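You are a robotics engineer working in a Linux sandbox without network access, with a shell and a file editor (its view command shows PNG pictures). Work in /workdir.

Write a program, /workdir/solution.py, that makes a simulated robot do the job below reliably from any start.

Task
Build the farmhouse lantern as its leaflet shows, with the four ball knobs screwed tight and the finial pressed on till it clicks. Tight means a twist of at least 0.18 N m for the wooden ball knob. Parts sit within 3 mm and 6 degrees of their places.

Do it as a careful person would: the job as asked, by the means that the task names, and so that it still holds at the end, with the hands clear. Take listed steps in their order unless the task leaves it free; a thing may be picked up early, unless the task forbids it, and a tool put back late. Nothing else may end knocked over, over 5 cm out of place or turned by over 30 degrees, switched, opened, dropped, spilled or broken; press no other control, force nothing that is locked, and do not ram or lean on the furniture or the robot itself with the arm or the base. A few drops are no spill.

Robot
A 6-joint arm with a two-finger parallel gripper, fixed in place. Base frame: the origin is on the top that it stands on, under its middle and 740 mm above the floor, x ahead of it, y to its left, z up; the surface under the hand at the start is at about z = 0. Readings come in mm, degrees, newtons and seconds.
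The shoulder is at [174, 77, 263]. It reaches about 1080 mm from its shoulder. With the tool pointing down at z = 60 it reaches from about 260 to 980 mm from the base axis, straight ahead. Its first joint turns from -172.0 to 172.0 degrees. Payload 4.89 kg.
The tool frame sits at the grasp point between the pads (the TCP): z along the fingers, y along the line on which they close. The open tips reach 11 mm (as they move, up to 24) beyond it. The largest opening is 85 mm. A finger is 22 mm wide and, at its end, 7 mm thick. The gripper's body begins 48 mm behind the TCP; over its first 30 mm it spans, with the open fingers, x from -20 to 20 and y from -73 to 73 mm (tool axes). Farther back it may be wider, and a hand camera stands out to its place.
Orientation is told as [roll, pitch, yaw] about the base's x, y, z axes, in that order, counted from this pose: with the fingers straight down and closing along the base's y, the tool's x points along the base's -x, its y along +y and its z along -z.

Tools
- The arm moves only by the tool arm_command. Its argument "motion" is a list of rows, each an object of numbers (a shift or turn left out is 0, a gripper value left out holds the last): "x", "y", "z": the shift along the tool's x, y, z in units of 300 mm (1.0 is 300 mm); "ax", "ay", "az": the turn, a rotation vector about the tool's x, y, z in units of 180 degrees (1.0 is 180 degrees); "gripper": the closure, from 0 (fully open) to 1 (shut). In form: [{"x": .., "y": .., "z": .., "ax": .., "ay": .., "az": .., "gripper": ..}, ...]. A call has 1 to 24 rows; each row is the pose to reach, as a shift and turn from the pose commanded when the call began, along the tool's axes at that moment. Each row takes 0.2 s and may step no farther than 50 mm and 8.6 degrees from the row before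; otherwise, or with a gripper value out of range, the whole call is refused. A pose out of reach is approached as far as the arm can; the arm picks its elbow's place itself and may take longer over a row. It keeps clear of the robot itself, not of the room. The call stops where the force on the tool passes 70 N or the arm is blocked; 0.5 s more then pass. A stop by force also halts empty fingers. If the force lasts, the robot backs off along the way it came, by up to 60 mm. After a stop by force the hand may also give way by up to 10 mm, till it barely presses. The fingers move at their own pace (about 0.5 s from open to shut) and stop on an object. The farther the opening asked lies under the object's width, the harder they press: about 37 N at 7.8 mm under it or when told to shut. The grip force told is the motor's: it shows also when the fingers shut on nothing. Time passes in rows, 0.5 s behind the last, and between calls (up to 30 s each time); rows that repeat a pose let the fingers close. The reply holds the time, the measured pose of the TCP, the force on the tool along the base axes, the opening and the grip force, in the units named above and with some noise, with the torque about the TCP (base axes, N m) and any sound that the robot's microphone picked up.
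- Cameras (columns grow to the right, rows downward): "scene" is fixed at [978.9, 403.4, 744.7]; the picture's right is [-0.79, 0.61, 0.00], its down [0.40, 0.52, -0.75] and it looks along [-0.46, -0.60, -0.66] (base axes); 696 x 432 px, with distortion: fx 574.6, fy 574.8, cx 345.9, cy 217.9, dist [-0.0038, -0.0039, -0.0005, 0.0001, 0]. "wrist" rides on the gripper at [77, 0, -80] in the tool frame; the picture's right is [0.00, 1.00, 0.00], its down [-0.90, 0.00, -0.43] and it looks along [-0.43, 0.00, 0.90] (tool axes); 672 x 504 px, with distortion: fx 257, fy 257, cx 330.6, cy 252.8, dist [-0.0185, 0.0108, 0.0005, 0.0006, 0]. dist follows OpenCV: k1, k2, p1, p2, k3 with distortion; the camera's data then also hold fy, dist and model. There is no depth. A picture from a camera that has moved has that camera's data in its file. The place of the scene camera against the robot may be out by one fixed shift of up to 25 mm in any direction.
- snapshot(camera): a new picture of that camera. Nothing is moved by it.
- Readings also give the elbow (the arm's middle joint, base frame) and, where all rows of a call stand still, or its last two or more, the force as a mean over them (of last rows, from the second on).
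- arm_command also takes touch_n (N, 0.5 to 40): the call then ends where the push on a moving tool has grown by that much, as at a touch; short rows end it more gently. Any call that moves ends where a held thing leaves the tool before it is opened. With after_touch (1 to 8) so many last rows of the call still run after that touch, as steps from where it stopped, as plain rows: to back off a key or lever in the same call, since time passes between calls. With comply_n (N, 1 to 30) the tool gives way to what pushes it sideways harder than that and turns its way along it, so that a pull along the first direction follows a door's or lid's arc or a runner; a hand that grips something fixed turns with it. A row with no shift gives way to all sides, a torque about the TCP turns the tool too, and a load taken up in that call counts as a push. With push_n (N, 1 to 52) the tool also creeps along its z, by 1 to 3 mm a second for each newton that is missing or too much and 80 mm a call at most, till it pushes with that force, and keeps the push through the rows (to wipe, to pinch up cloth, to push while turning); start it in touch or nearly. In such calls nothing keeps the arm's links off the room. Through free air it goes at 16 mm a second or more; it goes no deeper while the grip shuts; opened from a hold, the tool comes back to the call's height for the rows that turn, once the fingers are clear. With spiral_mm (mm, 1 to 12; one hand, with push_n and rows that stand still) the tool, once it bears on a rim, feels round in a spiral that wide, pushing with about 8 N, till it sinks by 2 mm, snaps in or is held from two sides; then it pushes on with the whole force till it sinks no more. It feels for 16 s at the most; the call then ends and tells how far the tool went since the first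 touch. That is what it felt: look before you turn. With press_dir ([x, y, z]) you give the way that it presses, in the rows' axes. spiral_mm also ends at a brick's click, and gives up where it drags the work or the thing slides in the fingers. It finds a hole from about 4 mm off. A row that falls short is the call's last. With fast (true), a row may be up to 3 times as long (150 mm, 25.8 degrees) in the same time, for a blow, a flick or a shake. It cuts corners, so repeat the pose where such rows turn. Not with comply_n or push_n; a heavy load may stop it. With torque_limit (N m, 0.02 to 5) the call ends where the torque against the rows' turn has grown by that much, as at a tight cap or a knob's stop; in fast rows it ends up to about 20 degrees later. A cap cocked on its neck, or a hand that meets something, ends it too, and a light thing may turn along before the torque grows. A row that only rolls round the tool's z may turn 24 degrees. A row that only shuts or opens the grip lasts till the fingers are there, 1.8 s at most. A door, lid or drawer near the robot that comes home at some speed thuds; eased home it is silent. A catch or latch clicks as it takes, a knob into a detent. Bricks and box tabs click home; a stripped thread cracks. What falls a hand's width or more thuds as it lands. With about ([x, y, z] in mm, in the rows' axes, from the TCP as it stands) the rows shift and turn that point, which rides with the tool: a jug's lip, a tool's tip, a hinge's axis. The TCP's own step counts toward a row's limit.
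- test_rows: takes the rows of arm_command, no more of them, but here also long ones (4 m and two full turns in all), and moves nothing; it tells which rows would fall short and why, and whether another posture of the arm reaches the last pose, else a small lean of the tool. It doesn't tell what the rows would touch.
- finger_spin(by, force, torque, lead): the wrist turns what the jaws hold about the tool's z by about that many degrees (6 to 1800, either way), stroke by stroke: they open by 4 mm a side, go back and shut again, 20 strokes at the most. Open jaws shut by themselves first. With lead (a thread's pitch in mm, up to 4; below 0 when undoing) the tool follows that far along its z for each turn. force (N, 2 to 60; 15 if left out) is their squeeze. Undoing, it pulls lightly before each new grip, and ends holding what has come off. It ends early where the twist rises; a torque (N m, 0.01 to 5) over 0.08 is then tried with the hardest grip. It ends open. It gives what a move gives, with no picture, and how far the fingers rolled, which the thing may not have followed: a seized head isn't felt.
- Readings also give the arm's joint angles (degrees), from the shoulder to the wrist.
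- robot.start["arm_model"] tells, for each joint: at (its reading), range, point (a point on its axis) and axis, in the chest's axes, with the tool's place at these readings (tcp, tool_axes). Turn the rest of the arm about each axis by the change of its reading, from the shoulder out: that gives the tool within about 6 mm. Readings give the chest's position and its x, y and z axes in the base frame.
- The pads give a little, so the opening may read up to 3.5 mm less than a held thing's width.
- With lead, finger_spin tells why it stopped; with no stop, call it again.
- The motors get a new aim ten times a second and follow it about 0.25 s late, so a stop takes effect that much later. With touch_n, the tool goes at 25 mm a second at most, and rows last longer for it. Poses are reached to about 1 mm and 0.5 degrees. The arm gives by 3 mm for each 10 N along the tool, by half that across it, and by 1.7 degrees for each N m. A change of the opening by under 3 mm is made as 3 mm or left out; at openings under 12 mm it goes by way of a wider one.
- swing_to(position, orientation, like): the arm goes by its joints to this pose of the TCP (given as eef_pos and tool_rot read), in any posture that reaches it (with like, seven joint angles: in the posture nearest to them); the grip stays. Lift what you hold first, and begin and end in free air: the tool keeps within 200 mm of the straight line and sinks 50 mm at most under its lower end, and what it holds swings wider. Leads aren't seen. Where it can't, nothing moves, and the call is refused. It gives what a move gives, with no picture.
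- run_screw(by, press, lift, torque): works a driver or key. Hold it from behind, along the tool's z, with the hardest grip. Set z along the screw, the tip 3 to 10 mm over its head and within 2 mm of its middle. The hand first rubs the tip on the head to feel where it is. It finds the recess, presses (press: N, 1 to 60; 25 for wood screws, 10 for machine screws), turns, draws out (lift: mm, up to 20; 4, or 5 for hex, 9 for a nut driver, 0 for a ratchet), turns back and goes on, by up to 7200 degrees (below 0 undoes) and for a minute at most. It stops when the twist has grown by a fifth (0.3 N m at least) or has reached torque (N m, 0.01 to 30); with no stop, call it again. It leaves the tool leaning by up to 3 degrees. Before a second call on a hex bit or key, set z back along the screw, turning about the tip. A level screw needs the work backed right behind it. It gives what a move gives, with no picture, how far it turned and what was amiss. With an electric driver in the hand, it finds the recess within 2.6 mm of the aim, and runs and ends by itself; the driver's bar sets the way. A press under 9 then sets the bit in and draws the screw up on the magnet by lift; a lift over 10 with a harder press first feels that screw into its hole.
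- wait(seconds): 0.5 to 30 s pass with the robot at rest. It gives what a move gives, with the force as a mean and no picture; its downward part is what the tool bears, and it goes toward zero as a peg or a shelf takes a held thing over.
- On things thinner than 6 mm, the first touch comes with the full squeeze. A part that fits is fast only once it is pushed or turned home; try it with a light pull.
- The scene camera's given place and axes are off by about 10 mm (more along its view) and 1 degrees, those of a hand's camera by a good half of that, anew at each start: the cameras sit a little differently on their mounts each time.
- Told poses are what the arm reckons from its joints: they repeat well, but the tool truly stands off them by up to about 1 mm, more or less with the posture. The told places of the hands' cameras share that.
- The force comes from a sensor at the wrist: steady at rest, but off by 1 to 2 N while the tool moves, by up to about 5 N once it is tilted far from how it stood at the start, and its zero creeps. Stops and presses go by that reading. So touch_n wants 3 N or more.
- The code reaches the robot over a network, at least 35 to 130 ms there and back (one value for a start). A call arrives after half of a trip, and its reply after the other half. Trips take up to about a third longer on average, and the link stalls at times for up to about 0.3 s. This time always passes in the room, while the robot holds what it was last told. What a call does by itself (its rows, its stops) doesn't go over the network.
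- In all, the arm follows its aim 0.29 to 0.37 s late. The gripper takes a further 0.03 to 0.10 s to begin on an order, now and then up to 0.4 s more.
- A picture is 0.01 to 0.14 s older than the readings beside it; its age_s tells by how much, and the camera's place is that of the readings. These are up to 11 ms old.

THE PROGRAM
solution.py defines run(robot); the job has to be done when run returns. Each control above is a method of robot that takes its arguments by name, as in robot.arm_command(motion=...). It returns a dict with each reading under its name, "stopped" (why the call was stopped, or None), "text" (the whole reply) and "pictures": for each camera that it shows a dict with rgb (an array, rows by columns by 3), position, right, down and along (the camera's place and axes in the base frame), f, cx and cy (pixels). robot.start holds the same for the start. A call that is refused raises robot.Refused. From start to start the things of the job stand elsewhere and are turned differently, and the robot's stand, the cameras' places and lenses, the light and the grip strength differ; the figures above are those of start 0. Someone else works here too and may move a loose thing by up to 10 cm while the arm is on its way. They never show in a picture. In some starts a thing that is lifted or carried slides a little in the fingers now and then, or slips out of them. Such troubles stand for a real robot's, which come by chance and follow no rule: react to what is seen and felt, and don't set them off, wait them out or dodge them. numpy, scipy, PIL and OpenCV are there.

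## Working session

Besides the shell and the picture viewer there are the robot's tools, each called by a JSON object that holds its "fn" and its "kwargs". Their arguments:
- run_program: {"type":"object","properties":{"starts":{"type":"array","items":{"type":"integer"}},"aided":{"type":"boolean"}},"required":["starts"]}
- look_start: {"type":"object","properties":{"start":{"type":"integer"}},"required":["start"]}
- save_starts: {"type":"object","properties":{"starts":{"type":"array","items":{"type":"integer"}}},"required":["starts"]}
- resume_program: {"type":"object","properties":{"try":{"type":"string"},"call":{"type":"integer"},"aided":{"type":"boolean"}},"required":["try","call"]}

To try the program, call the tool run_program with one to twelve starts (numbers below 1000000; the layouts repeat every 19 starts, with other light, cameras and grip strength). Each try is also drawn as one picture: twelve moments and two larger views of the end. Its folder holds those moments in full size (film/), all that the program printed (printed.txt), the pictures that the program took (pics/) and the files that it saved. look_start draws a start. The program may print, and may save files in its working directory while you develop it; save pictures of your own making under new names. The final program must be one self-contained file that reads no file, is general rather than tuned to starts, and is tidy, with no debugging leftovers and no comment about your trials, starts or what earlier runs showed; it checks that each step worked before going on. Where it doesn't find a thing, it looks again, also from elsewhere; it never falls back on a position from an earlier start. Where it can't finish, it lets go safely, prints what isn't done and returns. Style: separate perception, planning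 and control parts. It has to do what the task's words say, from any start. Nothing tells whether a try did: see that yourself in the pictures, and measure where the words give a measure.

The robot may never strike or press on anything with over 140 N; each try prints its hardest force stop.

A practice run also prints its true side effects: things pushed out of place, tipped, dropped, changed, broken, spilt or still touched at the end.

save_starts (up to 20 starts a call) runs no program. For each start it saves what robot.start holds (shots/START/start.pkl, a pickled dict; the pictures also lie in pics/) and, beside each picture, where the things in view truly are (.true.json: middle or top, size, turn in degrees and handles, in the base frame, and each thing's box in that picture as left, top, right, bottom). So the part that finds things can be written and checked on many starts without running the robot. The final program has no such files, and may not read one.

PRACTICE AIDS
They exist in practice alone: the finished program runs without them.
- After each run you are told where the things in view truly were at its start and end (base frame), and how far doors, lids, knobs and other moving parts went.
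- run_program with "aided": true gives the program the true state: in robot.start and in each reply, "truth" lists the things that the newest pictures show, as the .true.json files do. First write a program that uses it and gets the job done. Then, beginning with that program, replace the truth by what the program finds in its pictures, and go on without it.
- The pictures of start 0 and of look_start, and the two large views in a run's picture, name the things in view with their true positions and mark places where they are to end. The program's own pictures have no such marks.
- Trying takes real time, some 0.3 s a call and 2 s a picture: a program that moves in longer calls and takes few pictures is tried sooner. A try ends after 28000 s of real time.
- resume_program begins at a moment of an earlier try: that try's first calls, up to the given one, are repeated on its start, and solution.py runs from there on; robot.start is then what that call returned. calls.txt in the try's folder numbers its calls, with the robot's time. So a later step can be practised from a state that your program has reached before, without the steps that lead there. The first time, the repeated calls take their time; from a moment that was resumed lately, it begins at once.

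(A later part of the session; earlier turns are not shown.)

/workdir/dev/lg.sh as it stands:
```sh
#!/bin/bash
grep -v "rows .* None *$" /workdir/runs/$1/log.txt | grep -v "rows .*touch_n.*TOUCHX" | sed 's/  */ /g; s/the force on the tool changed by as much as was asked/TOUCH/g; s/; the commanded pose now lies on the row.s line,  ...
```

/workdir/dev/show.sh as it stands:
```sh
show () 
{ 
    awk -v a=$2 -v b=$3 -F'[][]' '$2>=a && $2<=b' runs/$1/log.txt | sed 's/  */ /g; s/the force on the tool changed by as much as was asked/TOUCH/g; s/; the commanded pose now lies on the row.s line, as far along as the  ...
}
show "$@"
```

```bash
cd /workdir && dev/show.sh 021_start21 654 700 220 | grep -v "rows .* None $"; echo ....; dev/show.sh 021_start21 654 690 150 | grep rows | head -12; echo; dev/show.sh 021_start30 1180 1222 200 | grep -v "examine"; dev/lg.sh 021_start22 200 | awk -F'[][]' '$2>=1060 && $2<=1100'
```

```text
[657] pressed 15 [-0.33 1. 4.29]
[658] rows 3 None {} [ 418. -204.5 278.7] err [ 0.35 -0.19 -0.18 0.08 0.14 0.32] F [0.4, 0.1, 0.0] op 12.8 stopped in row 3: the held thing left the tool; the commanded pose is now the measured one 
[658] TROUBLE the arm was stopped: stopped in row 3: the held thing left the tool; the commanded pose is now the measured one
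[670] lantern base [ 417.3 -204.4 97.6] tilt 0.1 hd 19.9 sc 0.73 -> base [ 417. -204.6 97.7] tilt 0.0 hd 19.9 sc 0.69 4
[682] look about [ 725.71 -248.08 0. ] []
[694] look about [ 800. -260. 9.] []
....
[654] rows 5 None {} [ 418.7 -203.8 314.5] err [ 0.05 -0.25 -0.29 0. 0. 0. ] F [0.2, -0.5, -0.1] op 32.8 None 
[655] rows 3 12.0 {} [ 417.5 -203.6 296.7] err [-0.32 0.44 -0.18 0.08 0.14 -0.18] F [0.6, 0.2, 0.6] op 12.8 None 
[656] rows 3 None {} [ 417.9 -204.4 278.8] err [ 0.25 -0.09 -0.08 0.08 0.14 -0.18] F [0.4, 0.4, 0.6] op 12.8 None 
[657] rows 9 None {'touch_n': 15} [ 418.3 -205.2 267.6] err [ 0.81 -0.65 4.72 -0.09 -0. 0.32] F [-0.7, 1.4, 14.3] op 15.2 None 
[658] rows 3 None {} [ 418. -204.5 278.7] err [ 0.35 -0.19 -0.18 0.08 0.14 0.32] F [0.4, 0.1, 0.0] op 12.8 stopped in row 3: the held thing left the t
[660] rows 5 85.3 {} [ 417.2 -203.7 367.8] err [-0.14 0.72 0.19 0.09 -0.04 0.01] F [-0.1, 0.4, 0.9] op 84.8 None 
[663] rows 8 85.3 {} [ 417. -363.1 315.9] err [-0.34 0.02 -0.14 0.03 -0.06 -0.19] F [0.3, 0.5, 0.0] op 84.8 None 
[666] rows 6 85.3 {} [ 529.7 -316.6 316.1] err [0.14 0.04 0.06 0.13 0.05 0.15] F [0.7, 0.2, 0.4] op 84.8 None 
[669] rows 7 85.3 {} [ 575.9 -204.7 315.8] err [-0.15 -0.28 -0.24 -0.02 0. 0.1 ] F [0.2, 0.6, 1.8] op 84.8 None 
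[672] rows 10 85.3 {} [ 725.6 -248.7 209.8] err [-0.11 -0.62 -0.2 0. 0. 0.05] F [-0.2, 0.8, 0.4] op 84.8 None 
[675] rows 8 85.3 {} [ 725.2 -372.1 170.2] err [-0.51 -0.58 0.31 -0.26 0.01 -0.06] F [0.5, 1.0, 0.0] op 84.8 None 
[678] rows 12 85.3 {} [ 638.5 -160.9 169.9] err [ 0.07 -0.1 0.01 0.02 0.12 -0.24] F [0.5, 0.3, -0.1] op 84.8 None 

[1180] rows 5 None {} [ 380.4 -249.4 313.6] err [-0.6 0.03 -0.19 -0. -0. 0. ] F [0.3, 0.5, 0.8] op 31.7 None 
[1181] rows 3 12.0 {} [ 381.4 -249. 296.7] err [ 0.32 0.63 0.03 -0.06 -0.01 -0.16] F [0.4, 0.4, 1.5] op 12.3 None 
[1182] rows 3 None {} [ 381. -249.9 278.6] err [-0.02 -0.07 -0.07 -0.06 -0.01 -0.16] F [0.4, 0.7, 1.4] op 12.3 None 
[1183] rows 9 None {'touch_n': 15} [ 381.3 -250.7 268.5] err [ 0.33 -0.69 5.83 -0.2 -0.05 0.14] F [0.2, 0.8, 4.1] op 14.3 stopped in row 9: TOUCH 
[1183] pressed 15 [-0.51 0.64 3.18]
[1184] rows 3 None {} [ 381. -249.8 279.2] err [-0.02 0.03 0.53 -0.34 -0.09 0.14] F [0.0, 0.4, 1.6] op 12.8 stopped in row 3: the held thing left the tool; the commanded pose is now the measured one 
[1184] TROUBLE the arm was stopped: stopped in row 3: the held thing left the tool; the commanded pose is now the measured one
[1186] rows 5 85.3 {} [ 381.2 -250. 367.4] err [-0.03 0.27 0.01 -0.1 -0.18 -0.01] F [0.2, 0.9, 1.2] op 85.1 None 
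[1189] rows 8 85.3 {} [ 381.1 -409. 315.8] err [-0.13 -0.03 -0.03 -0.13 -0. 0.05] F [1.0, 1.1, 1.1] op 85.1 None 
[1192] rows 6 85.3 {} [ 493.3 -361.7 316.2] err [-0.15 0.79 0.37 0.01 0.1 0.08] F [-1.1, 0.5, 2.0] op 85.1 None 
[1195] rows 7 85.3 {} [ 540.3 -250.7 315.9] err [ 0.37 -0.43 0.07 0.19 -0.17 -0. ] F [-0.8, 0.3, 1.7] op 85.1 None 
[1196] lantern base [ 381.2 -250.3 97.4] tilt 0.1 hd 1.1 sc 0.72 -> base [ 381.1 -251. 97.4] tilt 0.2 hd 0.8 sc 0.71 4
[1198] rows 10 85.3 {} [ 680.5 -362.5 209.9] err [-0.54 -0.26 -0.1 0.14 0.03 0.14] F [0.2, 1.1, 1.1] op 85.1 None 
[1201] rows 8 85.3 {} [ 607.3 -282.8 172.5] err [13.54 -7.84 2.61 2.71 2.34 -0.17] F [1.8, 0.3, 1.0] op 85.1 stopped in row 8: the arm was blocked (forearm on something outside); the commanded pose is
[1201] TROUBLE the arm was stopped: stopped in row 8: the arm was blocked (forearm on something outside); the commanded pose is now the measured one
[1202] rows 2 85.3 {} [ 607.1 -282.6 171.7] err [-0.2 0.2 -0.8 0.06 0.08 -0.01] F [2.0, 0.2, 1.0] op 85.1 None ['the forearm leant on something, up to 7 N']
[1203] rows 6 None {} [ 591.8 -268.7 235.3] err [-0.27 -1.01 -0.96 0.12 0.16 0.08] F [2.0, 0.3, 0.8] op 85.1 None ['the forearm leant on something, up to 6 N']
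[1205] rows 11 85.3 {} [ 382.2 -251.4 367.9] err [ 1.08 -0.4 0.52 0.14 0.03 -0.06] F [0.5, 0.8, 1.2] op 85.1 None 
[1208] rows 8 85.3 {} [ 381. -409.9 315.3] err [-0.12 -0.19 -0.52 0.03 0.16 -0.07] F [0.6, 1.3, 1.5] op 85.1 None 
[1211] rows 6 85.3 {} [ 494.1 -363.2 315.4] err [ 0.76 0.02 -0.42 0.12 0. 0.01] F [-1.1, 0.3, 2.0] op 85.1 None 
[1214] rows 7 85.3 {} [ 539.5 -250.9 316.2] err [-0.32 0.1 0.38 0.05 0.04 0.1 ] F [-1.2, 0.2, 2.0] op 85.1 None 
[1215] lantern base [ 381.1 -251. 97.4] tilt 0.2 hd 0.8 sc 0.71 -> base [ 381.1 -251. 97.5] tilt 0.1 hd 0.8 sc 0.72 4
[1217] rows 10 85.3 {} [ 680.5 -362.7 210. ] err [-0.54 -0.46 0. 0.12 0.16 -0.17] F [0.0, 0.7, 1.3] op 85.1 None 
[1220] rows 8 85.3 {} [ 606.4 -284. 176.6] err [12.64 -9.04 6.71 1.57 1.54 -0.08] F [2.2, 0.5, 1.2] op 85.1 stopped in row 8: the arm was blocked (forearm on something outside); the commanded pose is 
[1220] TROUBLE the arm was stopped: stopped in row 8: the arm was blocked (forearm on something outside); the commanded pose is now the measured one
[1221] rows 2 85.3 {} [ 606.3 -283.9 176.7] err [-0.1 0.1 0.1 -0.06 -0.08 0.01] F [2.3, 0.4, 0.7] op 85.1 None ['the forearm leant on something, up to 10 N']
[1222] rows 6 None {} [ 590.5 -268. 239. ] err [-0.18 0.25 -0.84 0.13 0.15 0.09] F [1.8, 0.1, 0.6] op 85.1 None ['the forearm leant on something, up to 6 N']
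[1060] examine finial [ 400.5 -371. 20. ] tilt 90.0 hd 150.0 sc 1.00 -> finial [ 400. -371.7 20.1] tilt 89.4 hd 149.6 sc 0.80 2
[1060] plan finial [ 400. -371.7 20.1] tilt 89.4 hd 149.6 sc 0.80 merit 18 lean 40 finial [ 400.5 -371. 30. ] tilt 0.0 hd 180.0 sc 0.00
[1063] pregrasp finial [ 400. -371.7 20.1] tilt 89.4 hd 149.6 sc 0.80 -> finial [ 399.9 -371.7 20.1] tilt 89.5 hd 150.0 sc 0.80
[1067] gripped 0.77 21.9 [-0.12 0.07 0.09]
[1071] rows 7 None {'touch_n': 4} [ 417. -371.2 36.1] err [ 0.3 -0.2 4.51 0. 0.39 -0.2 ] F [-1.0, 1.6, 1.7] op 21.9 stopped in row 7: TOUCH 
[1071] down [ 0.3 -0.2 0.51]
[1079] examine finial [ 400.5 -371. 30. ] tilt 0.0 hd 0.0 sc 1.00 -> finial [ 400.6 -371.1 29.8] tilt 0.0 hd 0.0 sc 0.57 2
[1079] plan finial [ 400.6 -371.1 29.8] tilt 0.0 hd 0.0 sc 0.57 merit 14 lean 0 None
[1082] pregrasp finial [ 400.6 -371.1 29.8] tilt 0.0 hd 0.0 sc 0.57 -> finial [ 400.3 -371.7 29.8] tilt 0.1 hd 0.0 sc 0.63
[1086] gripped 0.60 21.9 [-0.02 0.19 -0.85]
[1091] pin 0.83 [-0.26 0.09 0. ]
[1091] sight held 0.76 [-0.02 0.13 28.14] [ 0.13 0.13 -0.85] [-0.18 1.31 0. ] base 0.73 [-0.43 -0.02 0.18] [-0.05 -0.07 0.12]
[1093] rows 4 None {'touch_n': 5} [ 457.2 -186.9 244.4] err [ 0.18 -0.28 3.35 -0.23 0.02 0.14] F [-1.2, 0.7, 1.9] op 21.9 stopped in row 4: TOUCH 
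[1093] left 1.35 rise 8.0 short 0 [-0.39 -0.2 1.35]
[1098] pressed 15 [0.64 0.24 3.98]
[1099] rows 3 None {} [ 458.1 -186.8 279.1] err [ 0.28 -0.04 -0.09 0.18 0.19 -0.37] F [-1.4, -0.2, 0.0] op 12.1 stopped in row 3: the held thing left the tool; the commanded pose is now the measured o
[1099] TROUBLE the arm was stopped: stopped in row 3: the held thing left the tool; the commanded pose is now the measured one
```

```bash
cd /workdir && wc -l src/*.py && cat src/50_job.py
```

```text
  114 src/00_head.py
   38 src/10_shapes.py
  190 src/11_solids.py
  116 src/12_kit.py
  149 src/20_camera.py
  113 src/21_fit.py
  208 src/22_search.py
   64 src/23_fixtures.py
  188 src/30_room.py
  239 src/31_plans.py
   94 src/40_arm.py
  430 src/50_job.py
 1943 total


# ======================================================================================================================
# The job
# ======================================================================================================================

TABLE_LOW, TABLE_HIGH = (-150, -600), (1050, 110)
SURVEY = [((600, -100, 290), 0, 0), ((830, -100, 270), 0, 0), ((800, -330, 270), 0, 0), ((800, -350, 270), -70, 0),
          ((600, -370, 290), -90, 0), ((400, -370, 290), -90, 0), ((190, -400, 290), -110, 0), ((130, -400, 290), -170, 0),
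          ((300, -280, 290), -180, 0), ((500, -200, 290), -180, 0), ((500, -200, 290), -90, 25), ((500, -250, 290), 0, -20),
          ((400, -130, 290), 70, 0), ((680, -130, 290), 90, 0)]
SEARCH_PLACES = [np.array([x, y, FLOORS[1]]) for x in (30, 280, 540, 800) for y in (-480, -260, -40) if x > 100 or y < -300]
SEARCH_REACH = 180.0
PROBES = [(0, 0), (0, 0), (1.8, 0), (-1.8, 0), (0, 1.8), (0, -1.8)]
ENTERED = {KNOB: 3.5, FINIAL: 4.0}    # how far these slip on to their pins before they resist
KNOB_TORQUE, KNOB_TIGHT, KNOB_PITCH = 0.26, 0.22, 1.0     # N m asked for, N m accepted, mm a turn
FINIAL_PUSHES = (15, 22, 30, 38)
CONE_WIDTH, CONE_HEIGHT = 12.0, 32.3  # where the finger tips bear on the finial to press it on


class Builder:
    def __init__(self, robot):
        self.arm, self.chain = Arm(robot), Chain(robot.start)
        self.room = None
        self.held = None          # the part in the hand, in the tool's frame
        self.width = None         # the opening at which it was gripped
        self.last_place = None    # where a part was last handled
        self.doubts = []          # places where things may not be as they were last seen
        self.hung = None          # a part that hangs on the rods above its seat

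    # ---- moving ----

    def move(self, *keys, **options):
        """Goes through the key poses; tells whether a touch ended the move."""
        stopped = self.arm.through(*keys, **options)
        if self.held and self.arm.opening < self.width - 5:
            name, self.held = self.held.shape.name, None
            self.doubts.append(self.arm.tool[:3, 3] * (1, 1, 0))
            raise Slipped(f"the {name} slipped out of the fingers")
        if stopped and "touch_n" not in options or stopped == "out of reach":
            raise Trouble(f"the arm was stopped: {stopped}")
        return bool(stopped)

    def travel(self, goal, opening=None, then=None):
        """Goes over everything to a pose, if the robot can get there and on to a further one."""
        arm = self.arm
        keys = self.room.route(arm.aim, goal, max(arm.opening, opening or 0), self.held)
        ends = [goal] if then is None else [goal, then]
        if not arm.can_follow(keys[:-1] + ends):
            self.room.shunned.append((ends[-1], 2))
            raise OutOfReach("a pose is out of the robot's reach")
        self.move(*keys, opening=opening)

    # ---- looking ----

    def survey(self):
        """Looks over the whole table, calibrates the camera and finds the kit."""
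        arm, views = self.arm, []
        self.move(shifted(arm.tool, max(300 - arm.tool[2, 3], 0) * EZ))
        for place, yaw, lean in SURVEY:
            self.move(pose(place, hand_down(yaw, lean)))
            views.append(arm.look())
        specks = calibrate(arm.camera, views)
        balance_colours(arm.camera, views, TABLE_LOW, TABLE_HIGH)
        parts = find_parts(views, TABLE_LOW, TABLE_HIGH, KIT)
        if not any(part.shape is BASE for part in parts):
            raise Trouble("the base was not found")
        parts = [examine(part, best_views(part, views, 8), parts) if part.shape is BASE else part for part in parts]
        for _ in range(3):
            refine_mount(arm.camera, [(part, best_views(part, views, 8)) for part in parts if part.score > 0.55], parts)
            parts = [fit(part, best_views(part, views, 8), stiffness(3, 3), (3, 2), parts) for part in parts]
        fixtures = Fixtures(Chart(views, TABLE_LOW, TABLE_HIGH), specks, [part for part in parts if part.shape in (BASE, ROOF)])
        self.room = Room(self.chain, fixtures, [tidied(part) for part in parts])
        self.last_place = self.room.base.middle
        trace("survey", *[show(part) for part in self.room.parts], sep="\n")  #D

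    def look_at(self, place, count, distance, screens=None):
        """Views of a place from several sides, past the screens or else past all parts round it."""
        views = []
        if screens is None:
            screens = [part for part in self.room.near(place, 150) if part.distance(place[None])[0] > 12]
        for tool in look_poses(self.room, place, self.arm.yaw, distance, views, screens):
            with contextlib.suppress(OutOfReach):
                self.travel(tool, None if self.held else FULL_OPENING)
                views.append(self.arm.look())
            if len(views) == count:
                break
        return views

    def recheck(self, part, views):
        """Puts a new fit of a loose part in the place of the old one; strikes the part out if it is not there."""
        room = self.room
        room.loose.remove(part)
        seen = examine(part, views, room.near(part.middle, 150))
        trace("examine", show(part), "->", show(seen), len(views))  #D
        sketch(views[-1], [seen], room.near(part.middle, 150), views[:-1])  #D
        if not credible(seen):
            return None
        room.loose.append(seen)
        return seen

    def look_about(self, place):
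        """Takes stock of the loose parts round a place."""
        room, views = self.room, self.look_at(place, 4, 210)
        for part in list(room.loose):
            if np.linalg.norm((part.middle - place)[:2]) < SEARCH_REACH and len(best_views(part, views)) > 1:
                self.recheck(part, best_views(part, views))
        found = find_parts(views, place[:2] - SEARCH_REACH, place[:2] + SEARCH_REACH, room.missing(), room.parts)
        trace("look about", place, [show(part) for part in found])  #D
        room.loose += [part for part in found if credible(part)]

    def find(self, step):
        """A loose part for the step, seen from close by; the table is searched if none is where it was."""
        places = [self.last_place] + sorted(SEARCH_PLACES, key=lambda place: np.linalg.norm(place - self.last_place))
        for _ in range(2 * len(places)):
            part = easiest(self.room, step, self.arm.yaw)
            if part:
                place = part.at(min(part.shape.height / 2, 25))
                views = self.look_at(place, 3 if part.shape is KNOB else 2, 125 + part.shape.radius / 3)
                seen = self.recheck(part, views) if len(views) > 1 else part
                if seen:
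                    return seen
                self.look_about(place * (1, 1, 0))
            elif places:
                self.look_about(places.pop(0))
        raise Trouble(f"no {step.shape.name} was found")

    def find_lantern(self):
        """Finds the lantern anew: it may have rocked on the mat's edge, or someone may have moved it."""
        room = self.room
        views = self.look_at(room.base.middle, 4, 270, screens=[])
        base = find_base(room.base, room.built, views, room.near(room.base.middle, 200)[len(room.lantern):])
        trace("lantern", show(room.base), "->", show(base), len(views))  #D
        if base.score < 0.35:
            raise Trouble("the lantern was not found")
        room.base = base

    def sight(self, step):
        """Sees the held part and what it goes on to in one picture."""
        room, view = self.room, self.arm.look()
        held, landmark = fit_held(self.held, view), room.landmark
        others = [part for part in room.lantern if part.shape is not landmark.shape] + [held]
        seen = fit(landmark, [view], stiffness((3, 3, 0.5), (0.3, 0.3, 2)), (8, 4, 2, 2), others)
        base = room.base.moved(seen.pose @ inv(landmark.pose))
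        shown = [held, seen]  #D
        if landmark.shape is ROOF:
            pin = step.pin.moved(base.pose)
            seen_pin = fit(pin, [view], stiffness((1.5, 1.5, 0.05), 0.05), (4, 2, 2), [held])
            base = base.moved(pose(seen_pin.middle - pin.middle))
            trace("pin %.2f" % seen_pin.score, seen_pin.middle - pin.middle); shown.append(seen_pin)  #D
        now = held.moved(inv(view.tool))  #D
        trace("sight held %.2f" % held.score, now.pose[:3, 3], (now.pose - self.held.pose)[:3, 3], turn_of(now.pose @ inv(self.held.pose)), "base %.2f" % seen.score, (base.at(178) - room.base.at(178)), turn_of(base.pose @ inv(room.base.pose)))  #D
        sketch(view, shown, others)  #D
        if seen.score < 0.3:
            raise Trouble("the lantern is no longer where it was")
        if held.score < 0.3:
            raise Trouble(f"the {step.shape.name} has shifted in the fingers")
        self.held, room.base = held.moved(inv(view.tool)), base

    def sees_on_lantern(self, part, views):
        """The part as the views show it, if it is on the lantern where it is expected; else None."""
        seen = fit(part, views, stiffness((1, 1, 4), 2, self.room.base.pose), (8, 4, 2, 2), self.room.lantern)
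        trace("placed %.2f" % seen.score, (inv(part.pose) @ seen.pose)[:3, 3], angle_between(seen.axis, part.axis))  #D
        if views: sketch(views[-1], [seen], self.room.lantern, views[:-1])  #D
        return seen if seen.score > 0.42 and np.linalg.norm(seen.middle - part.middle) < 4 else None

    def check_seat(self, step):
        """Makes sure that the step's part is on its seat, from where the hand is or else from several sides."""
        room = self.room
        if self.sees_on_lantern(room.seat(step), [self.arm.look()]):
            return
        self.find_lantern()
        seat = room.seat(step)
        views = self.look_at(seat.middle, 3, 190)
        if self.sees_on_lantern(seat, views):
            return
        if step.seat[2, 3] < LEDGE < step.entry:
            self.hung = self.sees_on_lantern(seat.moved(pose((LEDGE - step.seat[2, 3] - 1) * seat.axis)), views)
        if self.hung:
            room.loose.append(self.hung)
        else:
            self.doubts.append(room.base.middle * (1, 1, 0))
        raise Trouble(f"the {step.shape.name} is not on its seat")

    # ---- handling ----

    def take(self, part, grasp):
        arm, room, name = self.arm, self.room, part.shape.name
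        tool = grasp.tool(part)
        self.travel(backed(tool, APPROACH), grasp.opening, tool)
        view = arm.look()
        seen = fit(part, [view], stiffness((4, 4, 0.5), (0.7, 0.7, 4)), (8, 4, 2, 2), room.without(part).near(part.middle, 150))
        trace("pregrasp", show(part), "->", show(seen))  #D
        sketch(view, [seen])  #D
        self.last_place = part.middle * (1, 1, 0)
        self.doubts.append(self.last_place)
        if seen.score < 0.55 * part.score or np.linalg.norm(seen.middle - part.middle) > 4:
            raise Trouble(f"the {name} is no longer where it was")
        part.pose = seen.pose
        tool = grasp.tool(part)
        self.move(backed(tool, 35))
        if self.move(tool, pace=10, touch_n=5) and np.linalg.norm((arm.tool - tool)[:3, 3]) > 2.5:
            room.shunned.append((tool, 1))
            raise Trouble(f"the fingers met something on the way to the {name}")
        arm.set_opening(0)
        held = Part(part.shape, inv(grasp.hand))
        held.pose[[0, 2], 3] = (inv(arm.tool) @ part.pose)[[0, 2], 3]
        view = arm.look()  #D
        trace("gripped %.2f" % fit_held(held, view).score, arm.opening, (fit_held(held, view).moved(inv(view.tool)).pose - held.pose)[:3, 3])  #D
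        if not -5 < arm.opening - grasp.width < 3 or (part.shape is RAIL and fit_held(held, arm.look()).score < 0.55):
            raise Trouble(f"the {name} was missed")
        self.doubts.pop()
        room.loose.remove(part)
        self.held, self.width = held, arm.opening
        self.move(shifted(arm.aim, 25 * EZ), pace=15)

    def release(self, spare):
        self.arm.set_opening(self.width + spare)
        self.held = None
        self.move(backed(self.arm.aim, 12), backed(self.arm.aim, APPROACH), pace=30)

    def set_down(self, down):
        """Sets the held part down on the mat."""
        arm, tool = self.arm, down.pose @ inv(self.held.pose)
        self.travel(shifted(tool, 30 * EZ), then=tool)
        self.move(shifted(tool, -4 * EZ), pace=6, touch_n=4)
        trace("down", (arm.tool - tool)[:3, 3])  #D
        self.last_place = down.middle * (1, 1, 0)
        if (arm.tool - tool)[2, 3] > 11:
            self.doubts.append(self.last_place)
            raise Trouble(f"something is in the way of setting the {down.shape.name} down")
        self.release(10)
        if down.shape is RAIL:
            down = resting(RAIL, spin(EZ, heading(down.pose[:3, 0])), self.last_place + FLOORS[1] * EZ)
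        self.room.loose.append(tidied(Part(down.shape, down.pose, 1.0)))

    def put_aside(self):
        """Sets the held part down on a free place, the right way up if the hand's hold allows it."""
        arm, shape = self.arm, self.held.shape
        part, grasp = self.held.moved(arm.tool), Grasp(inv(self.held.pose), self.width, self.width + 10, 0, np.eye(4))
        for rot in (np.eye(3), spin(EY, 90), part.pose[:3, :3]):
            down = clears_floor(shape, rot, grasp) and landing(self.room, part, grasp, rot, arm.yaw)
            if down:
                return self.set_down(down)
        raise Trouble(f"there is no room to set the {shape.name} down")

    def tow(self, part, step):
        """Draws a rail that the hand can't grip into the open, with the corner of a finger in its hole."""
        arm, room = self.arm, self.room
        plan = part.shape is RAIL and part.tilt < STANDING and plan_tow(room, part, step, arm.yaw)
        if not plan:
            raise Trouble(f"the hand can't get at the {step.shape.name}")
        tool, pull, after = plan
        trace("tow", show(part), tool[:3, 3], pull, show(after))  #D
        self.travel(backed(tool, APPROACH), TOW_OPENING, tool)
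        self.move(backed(tool, 25))
        self.move(backed(tool, 12), shifted(tool, 5 * EZ), shifted(tool, -5 * EZ), pace=2.5, touch_n=3)
        self.move(shifted(arm.tool, -0.7 * EZ))
        self.move(shifted(arm.aim, pull), pace=4, touch_n=12)
        self.move(shifted(arm.aim, 12 * EZ), shifted(backed(arm.aim, APPROACH), 12 * EZ), pace=20)
        self.last_place = (part.middle + after.middle) / 2 * (1, 1, 0)
        part.pose = after.pose
        self.look_about(self.last_place)

    def withdraw(self):
        """Gets the hand out from between things."""
        arm = self.arm
        if arm.tool[2, 3] < ROD_TOP + 80:
            if not self.held:
                arm.set_opening(min(arm.opening + 10, FULL_OPENING))
            self.move(backed(arm.aim, 40), shifted(backed(arm.aim, 40), 30 * EZ), pace=20)

    def fetch(self, step):
        """Takes a part for the step in the hand, after standing it up or moving it if need be."""
        for _ in range(5):
            part, self.hung = self.hung or self.find(step), None
            plan = plan_pick(self.room, part, step, self.arm.yaw)
            if plan is None:
                self.tow(part, step)
                continue
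            grasp, down = plan
            trace("plan", show(part), "merit %.0f" % grasp.merit, "lean %.0f" % angle_between((part.pose @ grasp.hand)[:3, 2], -EZ), down and show(down))  #D
            self.take(part, grasp)
            if down is None:
                return
            self.set_down(down)
        raise Trouble(f"the {step.shape.name} does not stay as it is set down")

    def wriggle(self, twist):
        """Circles the held part while it bears lightly on a ledge, so that it slips past it."""
        start = self.arm.aim
        self.move(*(start @ pose((0.7 + 0.5 * share) * level(1080 * share) + (1 + 1.5 * share) * EZ,
                                 spin(EZ, twist * np.sin(4 * np.pi * share))) for share in np.linspace(0, 1, 19)),
                  start @ pose(2.5 * EZ))

    def lower(self, step, aim, short):
        """Lowers the held part from over its entry; tells whether it went as deep as it should."""
        arm, up, stalls, left = self.arm, self.room.base.axis, 0, step.rise
        while True:
            self.move(shifted(aim, (short - 2) * up), pace=5, touch_n=5)
            before, left = left, (arm.tool - aim)[:3, 3] @ up
            trace("left", left, "rise", step.rise, "short", short, (inv(self.room.seat(step).pose) @ arm.tool @ self.held.pose)[:3, 3])  #D
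            if left < (step.rise - ENTERED[step.shape] if step.shape in ENTERED else short + 3.5):
                return True
            stalls += before - left < 8
            if stalls > (1 if left > step.rise - 12 else 3):
                return False
            self.wriggle(0.8 if step.shape in (RAIL, ROOF) else 0)

    def insert(self, step):
        """Threads the held part on and lowers it as far as the hand can go; gives the hand's pose for the seat."""
        room = self.room
        turn = seating(room, step, self.held, self.arm.yaw)
        if turn is None:
            raise Trouble(f"the hand has no room to set the {step.shape.name} on")
        tool, up = seated_hand(room, step, self.held, turn), room.base.axis
        self.travel(shifted(tool, max(step.rise, ROD_TOP - step.seat[2, 3] - 40) * up) @ pose(step.view_from),
                    then=shifted(tool, release_height(room, step, tool)[0] * up))
        if step.entry < ROD_TOP:
            self.sight(step)
        for probe in PROBES:
            self.move(shifted(seated_hand(room, step, self.held, turn), step.rise * up) @ pose(step.view_from), pace=30)
            self.sight(step)
            aim, up = seated_hand(room, step, self.held, turn) @ pose((*probe, 0)), room.base.axis
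            short, gap = release_height(room, step, aim)
            if not gap:
                raise Trouble(f"the hand has no room to set the {step.shape.name} on")
            self.move(shifted(aim, (step.rise + 14) * up), shifted(aim, (step.rise + 5) * up))
            if self.lower(step, aim, short):
                return aim
            self.move(shifted(aim, (step.rise + 10) * up), pace=15)
        raise Trouble(f"the {step.shape.name} does not go on")

    def screw_tight(self, seated):
        """Screws the held knob down its rod till the twist is high enough."""
        arm, up = self.arm, self.room.base.axis
        self.held = None
        for _ in range(5):
            if arm.screw(1440, KNOB_TORQUE, KNOB_PITCH) >= KNOB_TIGHT:
                return
            left = max((arm.tool - seated)[:3, 3] @ up, 0)
            self.move(pose(seated[:3, 3] + left * up, align(arm.tool[:3, 2], -up) @ arm.tool[:3, :3]))
        raise Trouble("the knob does not get tight")

    def press_home(self, seated, clicks):
        """Lets the finial go and presses on its cone, harder each time, till one more click is heard."""
        arm = self.arm
        tool = backed(seated, CONE_HEIGHT + tip_reach(CONE_WIDTH) - inv(self.held.pose)[2, 3])
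        self.release(10)
        self.move(backed(tool, 25), opening=CONE_WIDTH)
        for push in FINIAL_PUSHES:
            if arm.clicks == clicks:
                self.move(backed(tool, 7))
                self.move(backed(tool, -3 - 0.4 * push), pace=2, touch_n=push)
                trace("pressed", push, (inv(tool) @ arm.tool)[:3, 3])  #D
        self.move(backed(tool, 20), backed(tool, 45))
        arm.set_opening(40)
        if arm.clicks == clicks:
            raise Trouble("the finial does not click")

    def set_on(self, step):
        clicks = self.arm.clicks
        try:
            seated = self.insert(step)
            if step.shape is KNOB:
                self.screw_tight(seated)
            if step.shape is FINIAL:
                self.press_home(seated, clicks)
            else:
                self.release(14 if step.shape is KNOB else 10)
        except Slipped:
            if step.shape in (KNOB, FINIAL) or np.linalg.norm((self.doubts[-1] - self.room.seat(step).middle)[:2]) > 25:
                raise
            self.doubts.pop()
            self.withdraw()
        self.check_seat(step)

    # ---- the whole job ----

    def recover(self):
        """Gets back to a known state after a trouble: the hand free and empty, and the table as it is now."""
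        self.withdraw()
        self.find_lantern()
        while self.doubts:
            self.look_about(self.doubts.pop())
        if self.held:
            self.put_aside()

    def do_step(self, step):
        for attempt in range(8):
            try:
                if attempt:
                    self.recover()
                self.fetch(step)
                self.set_on(step)
                self.room.built.append(step)
                return
            except Trouble as trouble:
                trace("TROUBLE", trouble)  #D
                last = trouble
        raise last

    def build(self):
        if self.room is None:
            self.survey()
        for step in leaflet_steps()[len(self.room.built):]:
            checkpoint(self, step)  #D
            self.do_step(step)

    def leave(self):
        """Lets go of what is held, and takes the hand well clear."""
        for action in (self.withdraw, self.put_aside):
            with contextlib.suppress(Trouble):
                if self.held:
                    action()
        with contextlib.suppress(Trouble):
            self.withdraw()
            self.move(shifted(self.arm.aim, max(380 - self.arm.tool[2, 3], 0) * EZ))


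def run(robot):
    builder = Builder(robot)
    resume(builder)  #D
    try:
        builder.build()
        print("The lantern is built.")
    except Trouble as trouble:
        rest = leaflet_steps()[len(builder.room.built) if builder.room else 0:]
        print(f"Stopped because {trouble}. Not done: {', '.join(step.shape.name for step in rest)}.")
    builder.leave()
```

```bash
cd /workdir && cat src/30_room.py src/40_arm.py
```

```text
# ======================================================================================================================
# Planning
# ======================================================================================================================

APPROACH = 70.0               # the last stretch to a part runs this far along the fingers


def backed(tool, distance):
    return shifted(tool, -distance * tool[:3, 2])


class Chain:
    """The arm's joints, as the robot describes them."""
    REAR_LIMIT = -120.0       # the room behind the robot is unseen, so its joints stay ahead of this x
    SWING_LIMIT = -105.5      # beyond this angle of the first joint the forearm nears the post on the stand
    ELBOW_RANGE = (12.0, 157.0)
    SPARE = np.array([5, 5, 0, 5, 5, 12])

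    def __init__(self, start):
        model, chest = start["arm_model"], pose(start["chest position"], np.array(start["chest axes"]).T)
        used = np.flatnonzero(np.any(model["axis"], axis=1))
        self.rest, self.limits = np.array(model["at"])[used], np.array(model["range"])[used]
        self.limits += np.c_[self.SPARE, -self.SPARE]
        self.limits[0, 0], self.limits[2] = self.SWING_LIMIT, self.ELBOW_RANGE
        self.points = apply(chest, np.array(model["point"])[used])
        self.axes = unit(np.array(model["axis"])[used] @ chest[:3, :3].T)
        self.tool = chest @ pose(model["tcp"], Rotation.from_matrix(np.array(model["tool_axes"]).T).as_matrix())
        self.hub = self.points[0] * (1, 1, 0)
        self.hand_length = (self.tool[:3, 3] - self.points[4]) @ self.tool[:3, 2]

    def forward(self, joints):
        """The tool's pose, and a point on and the direction of each joint's axis."""
        frame, points, axes = np.eye(4), [], []
        for point, axis, angle in zip(self.points, self.axes, joints - self.rest):
            points.append(apply(frame, point))
            axes.append(frame[:3, :3] @ axis)
            frame = frame @ about(point, spin(axis, angle))
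        return frame @ self.tool, np.array(points), np.array(axes)

    def wrist(self, tool):
        """Bearing and reach of the point where the last two axes meet."""
        place = backed(tool, self.hand_length)[:3, 3] - self.hub
        return np.array([heading(place), np.hypot(*place[:2])])

    def angles(self, target):
        """Joint angles for a pose in the posture of the start, or None."""
        joints, swing = self.rest.copy(), wrap(self.wrist(target)[0] - self.wrist(self.tool)[0])
        joints[0] += swing
        joints[-1] += swing - wrap(hand_yaw(target) - hand_yaw(self.tool))
        for _ in range(25):
            tool, points, axes = self.forward(joints)
            error = np.r_[target[:3, 3] - tool[:3, 3], 5 * turn_of(target @ inv(tool))]
            if np.linalg.norm(error) < 1:
                return np.r_[joints[:-1], wrap(joints[-1])]
            slopes = np.c_[np.radians(np.cross(axes, tool[:3, 3] - points)), 5 * axes].T
            step = np.linalg.solve(slopes.T @ slopes + 0.05 * np.eye(len(joints)), slopes.T @ error)
            joints += step * min(1, 25 / abs(step).max())
        return None

    def links(self, target):
        """Points along the forearm and the wrist at a pose; None where the arm can't hold it clear of itself."""
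        joints = self.angles(target)
        if joints is None or (joints < self.limits[:, 0]).any() or (joints > self.limits[:, 1]).any() or joints[4] < 20:
            return None
        points = self.forward(joints)[1]
        hand = np.linspace(target[:3, 3], backed(target, self.hand_length)[:3, 3], 6)
        if (points[2:, 0].min() < self.REAR_LIMIT or np.linalg.norm(hand - points[1], axis=1).min() < 155
                or np.linalg.norm(points[3] - self.hub - 150 * EZ) < 180):
            return None
        corners = [*points[2:5], hand[-1], points[5]]
        return np.vstack([np.linspace(a, b, 9 if k == 0 else 4) for k, (a, b) in enumerate(zip(corners, corners[1:]))])


class Room:
    """What is known of the table: the fixtures, the lantern so far and the loose parts."""
    STAND = np.vstack([Block((364, 436), 38, 70).surface(6.0) - 30 * EX,
                       Lathe([(0, 0), (150, 0), (150, 38), (0, 38)]).surface(10.0),
                       Lathe([(0, 72), (36, 72), (36, 800), (0, 800)], (-153, -145)).surface(12.0)])
    LINK_RADIUS, FAR, FLOOR_GAP = 50.0, 25.0, 0.4
    TALLEST_LOOSE = 95.0
    WALLS = np.array([-215.0, -660.0])      # the arm stays at greater x and y than these

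    def __init__(self, chain, fixtures, parts):
        self.chain, self.fixtures = chain, fixtures
        self.base = next(part for part in parts if part.shape is BASE)
        self.loose = [part for part in parts if part.shape is not BASE]
        self.built = []
        self.shunned = []         # poses that failed, each with the tool's axis that mattered

    def seat(self, step):
        return Part(step.shape, self.base.pose @ step.seat)

    @property
    def lantern(self):
        return [self.base] + [self.seat(step) for step in self.built]

    @property
    def landmark(self):
        """The part of the lantern that shows best from above."""
        return [part for part in self.lantern if part.shape in (BASE, ROOF)][-1]

    @property
    def parts(self):
        return self.lantern + self.loose

    def missing(self):
        return {shape: count - sum(part.shape is shape for part in self.parts) for shape, count in KIT.items()}

    def without(self, part):
        """The room as it would be with a loose part taken out."""
        other = copy.copy(self)
        other.loose = [loose for loose in self.loose if loose is not part]
        return other

    def near(self, place, reach):
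        return [part for part in self.parts if np.linalg.norm((part.middle - place)[:2]) < reach + part.shape.radius]

    def obstacles(self, place, reach=420.0):
        points = np.vstack([self.STAND, self.fixtures.points] + [part.surface for part in self.near(place, reach)])
        return points[np.linalg.norm(points[:, :2] - place[:2], axis=1) < reach]

    def hand_gap(self, tool, opening, obstacles):
        """The least distance of the hand from the obstacles, FAR at the most; mat and table count only at a touch."""
        corners, hulls = hand_hulls(round(opening))
        local = apply(inv(tool), obstacles)
        close = ((local > corners.min(0) - self.FAR) & (local < corners.max(0) + self.FAR)).all(1)
        gaps = np.min([(local[close] @ planes[:, :3].T + planes[:, 3]).max(1) for planes in hulls], axis=0)
        on_mat = obstacles[close, 2] == FLOORS[1]
        corners = apply(tool, corners)
        if min(corners[:, 2].min() - FLOORS[0], gaps[on_mat].min(initial=self.FAR)) < self.FLOOR_GAP:
            return 0.0
        return min(gaps[~on_mat].min(initial=self.FAR), (corners[:, :2] - self.WALLS).min())

    def reachable(self, tool, obstacles):
        """Whether the arm can hold this pose with its links clear of everything."""
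        if any(np.linalg.norm((tool - bad)[:3, 3]) < 12 and angle_between(tool[:3, axis], bad[:3, axis]) < 7
               for bad, axis in self.shunned):
            return False
        links = self.chain.links(tool)
        if links is None or (links - (*self.WALLS, 20)).min() < self.LINK_RADIUS:
            return False
        high = obstacles[obstacles[:, 2] > links[:, 2].min() - self.LINK_RADIUS][::3]
        return bool((np.linalg.norm(high[:, None] - links, axis=2) > self.LINK_RADIUS).all())

    def way_gap(self, tool, opening, obstacles, needed):
        """The hand's least gap at a pose and on its way there; 0 if that is under what is needed, or out of reach."""
        above = backed(tool, APPROACH)
        stages = [backed(tool, back) for back in (0, 20, 45)] + [shifted(above, up * EZ) for up in (0, 45, 90)]
        gap = self.FAR
        for stage in stages:
            gap = min(gap, self.hand_gap(stage, opening, obstacles))
            if gap < needed:
                return 0.0
        return gap if all(self.reachable(stages[index], obstacles) for index in (0, 3, 5)) else 0.0

    def route(self, start, goal, opening, held=None):
        """Key poses from one pose to another: up, round the robot above all that is on the way, and down."""
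        chain, turn = self.chain, wrap(hand_yaw(goal) - hand_yaw(start))
        first, last = chain.angles(start), chain.angles(goal)
        if first is not None and last is not None:
            by_joints = (last - first)[0] - (last - first)[-1]
            turn = by_joints + wrap(turn - by_joints)
        leans = [turn_of(end[:3, :3] @ hand_down(hand_yaw(end)).T) for end in (start, goal)]
        count = int(max(np.linalg.norm((goal - start)[:2, 3]) / 38, (abs(turn) + np.linalg.norm(leans[1] - leans[0])) / 7.5)) + 2
        load = np.vstack([hand_hulls(round(opening))[0]] + ([held.surface[::5]] if held else []))
        arc = []
        for (bearing, reach), lean, yaw in zip(np.linspace(chain.wrist(start), chain.wrist(goal), count),
                                               np.linspace(*leans, count), hand_yaw(start) + np.linspace(0, turn, count)):
            rot = spin(lean) @ hand_down(yaw)
            wrist = chain.hub + reach * level(bearing)
            wrist[1] = max(wrist[1], min(backed(end, chain.hand_length)[1, 3] for end in (start, goal)) - 15)
            frame = pose(wrist + chain.hand_length * rot[:, 2] * (1, 1, 0), rot)
            arc.append(shifted(frame, (*np.maximum(self.WALLS - apply(frame, load)[:, :2].min(0), 0), 0)))
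        obstacles = self.obstacles((start + goal)[:3, 3] / 2, np.linalg.norm((goal - start)[:2, 3]) / 2 + 320)[::2]
        obstacles = obstacles[(obstacles[:, 2] > FLOORS[1]) & (obstacles[:, 2] < 320)]
        heights = np.zeros(len(arc))
        for index, frame in enumerate(arc):
            for points in (apply(frame, load[load[:, 2] > -60]), apply(frame, load[load[:, 2] <= -60])):
                under = ((obstacles[:, :2] > points[:, :2].min(0) - 18) & (obstacles[:, :2] < points[:, :2].max(0) + 18)).all(1)
                top = max(obstacles[under, 2].max(initial=0) + 20, self.TALLEST_LOOSE + 8)
                heights[index] = max(heights[index], top - points[:, 2].min())
        heights = ndimage.maximum_filter1d(heights, 3)
        heights[[0, -1]] = np.maximum(heights[[0, -1]], (start[2, 3], goal[2, 3]))
        heights = (heights - 35 * abs(np.arange(len(arc)) - np.arange(len(arc))[:, None])).max(1)
        heights = np.minimum(np.maximum.accumulate(heights), np.maximum.accumulate(heights[::-1])[::-1])
        return [shifted(frame, height * EZ) for frame, height in zip(arc, heights)] + [goal]


# ======================================================================================================================
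# Control
# ======================================================================================================================

class Arm:
    """Moves the hand, and keeps track of the pose that the robot was last told."""
    ROWS, ROW_TURN = 22, 7.6

    def __init__(self, robot):
        self.robot, self.clicks = robot, 0
        self.note(robot.start)
        self.aim = self.tool
        self.camera = Camera(robot.start["pictures"]["wrist"], self.tool)

    def note(self, reply):
        self.reply, self.opening = reply, reply["opening"]
        self.clicks += bool(re.search("heard:.*(click|snap)", reply["text"]))
        self.tool = pose(reply["eef_pos"], Rotation.from_euler("xyz", reply["tool_rot"], degrees=True).as_matrix() @ FINGERS_DOWN)

    @property
    def yaw(self):
        return hand_yaw(self.tool)

    def rows(self, poses):
        rows, turn = [], np.zeros(3)
        for step in inv(self.aim) @ np.array(poses):
            short = turn_of(step)
            turn = min((short, short - 360 * unit(short)), key=lambda option: np.linalg.norm(option - turn))
            rows.append(dict(zip(("x", "y", "z", "ax", "ay", "az"), np.r_[step[:3, 3] / 300, turn / 180].tolist())))
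        return rows

    def call(self, control, **arguments):
        try:
            return getattr(self.robot, control)(**arguments)
        except self.robot.Refused as refusal:
            raise Trouble(f"the robot refused a call: {refusal}") from refusal

    def can_follow(self, keys):
        """Whether the robot finds the way through the key poses within its reach."""
        keys = keys[::-(len(keys) // 20 + 1)][::-1]
        text = self.call("test_rows", motion=self.rows(keys))["text"]
        if "fall short" in text: trace("test", text, keys[-1][:3, 3])  #D
        return "fall short" not in text

    def send(self, poses, opening=None, **options):
        """Sends one call; gives the reason if the hand did not get to the last pose."""
        rows = self.rows(poses)
        if opening is not None:
            rows[0]["gripper"] = float(np.clip((FULL_OPENING - opening) / 86, 0, 1)) if opening else 1.0
        way = np.linalg.norm((poses[-1] - self.aim)[:3, 3])
        self.note(self.call("arm_command", motion=rows, **options))
        self.aim = poses[-1]
        error = np.r_[(self.tool - self.aim)[:3, 3], turn_of(self.tool @ inv(self.aim))]
        stopped = self.reply["stopped"] or ("out of reach" if abs(error).max() > 3 and "out of reach" in self.reply["text"] else None)
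        trace("rows", len(rows), opening, options, self.tool[:3, 3], "err", error, "F", self.reply["force"], "op", self.opening, stopped, extras(self.reply))  #D
        loaded = np.linalg.norm(self.reply["force"]) > 6
        if stopped or (abs(error).max() > 3 and not loaded):
            self.aim = self.tool
        elif way > 1.5 and not loaded:
            self.aim = nudged(self.aim, error * np.repeat((0.25 if way < 100 else 0.6, 0.5), 3))
        return stopped

    def through(self, *keys, pace=45.0, opening=None, **options):
        """Goes in straight lines through the key poses, so many mm a row; gives the reason if it was stopped."""
        poses = [self.aim]
        for key in keys:
            step = np.r_[(key - poses[-1])[:3, 3], turn_of(key @ inv(poses[-1]))]
            count = int(np.ceil(max(np.linalg.norm(step[:3]) / pace, np.linalg.norm(step[3:]) / self.ROW_TURN) - 1e-3))
            poses += [nudged(poses[-1], step * share) for share in np.linspace(0, 1, count + 1)[1:]]
        poses = poses[1:] + [keys[-1]] * (1 if options else 2)
        for first in range(0, len(poses), self.ROWS):
            stopped = self.send(poses[first:first + self.ROWS], opening if first == 0 else None, **options)
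            if stopped:
                return stopped
        return None

    def set_opening(self, opening):
        """Opens or shuts the fingers; 0 shuts them hard."""
        self.send([self.aim] * 2, opening)

    def look(self):
        picture = self.call("snapshot", camera="wrist")["pictures"]["wrist"]
        return View(self.camera, picture, self.tool[:3, 3], self.opening)

    def screw(self, degrees, torque, pitch):
        """Turns what is between the fingers, and leaves them open; gives the twist at which it stopped, or 0."""
        self.note(self.call("finger_spin", by=degrees, force=15, torque=torque, lead=pitch))
        self.aim = self.tool
        trace("spin", degrees, torque, self.tool[:3, 3], self.yaw, "F", self.reply["force"], "M", self.reply["moment"], "op", self.opening, self.reply["stopped"], extras(self.reply))  #D
        reason = self.reply["stopped"] or ""
        told = re.search(r"at about ([\d.]+) N m", reason)
        return torque if "torque asked for" in reason else float(told[1]) if told else 0.0
```

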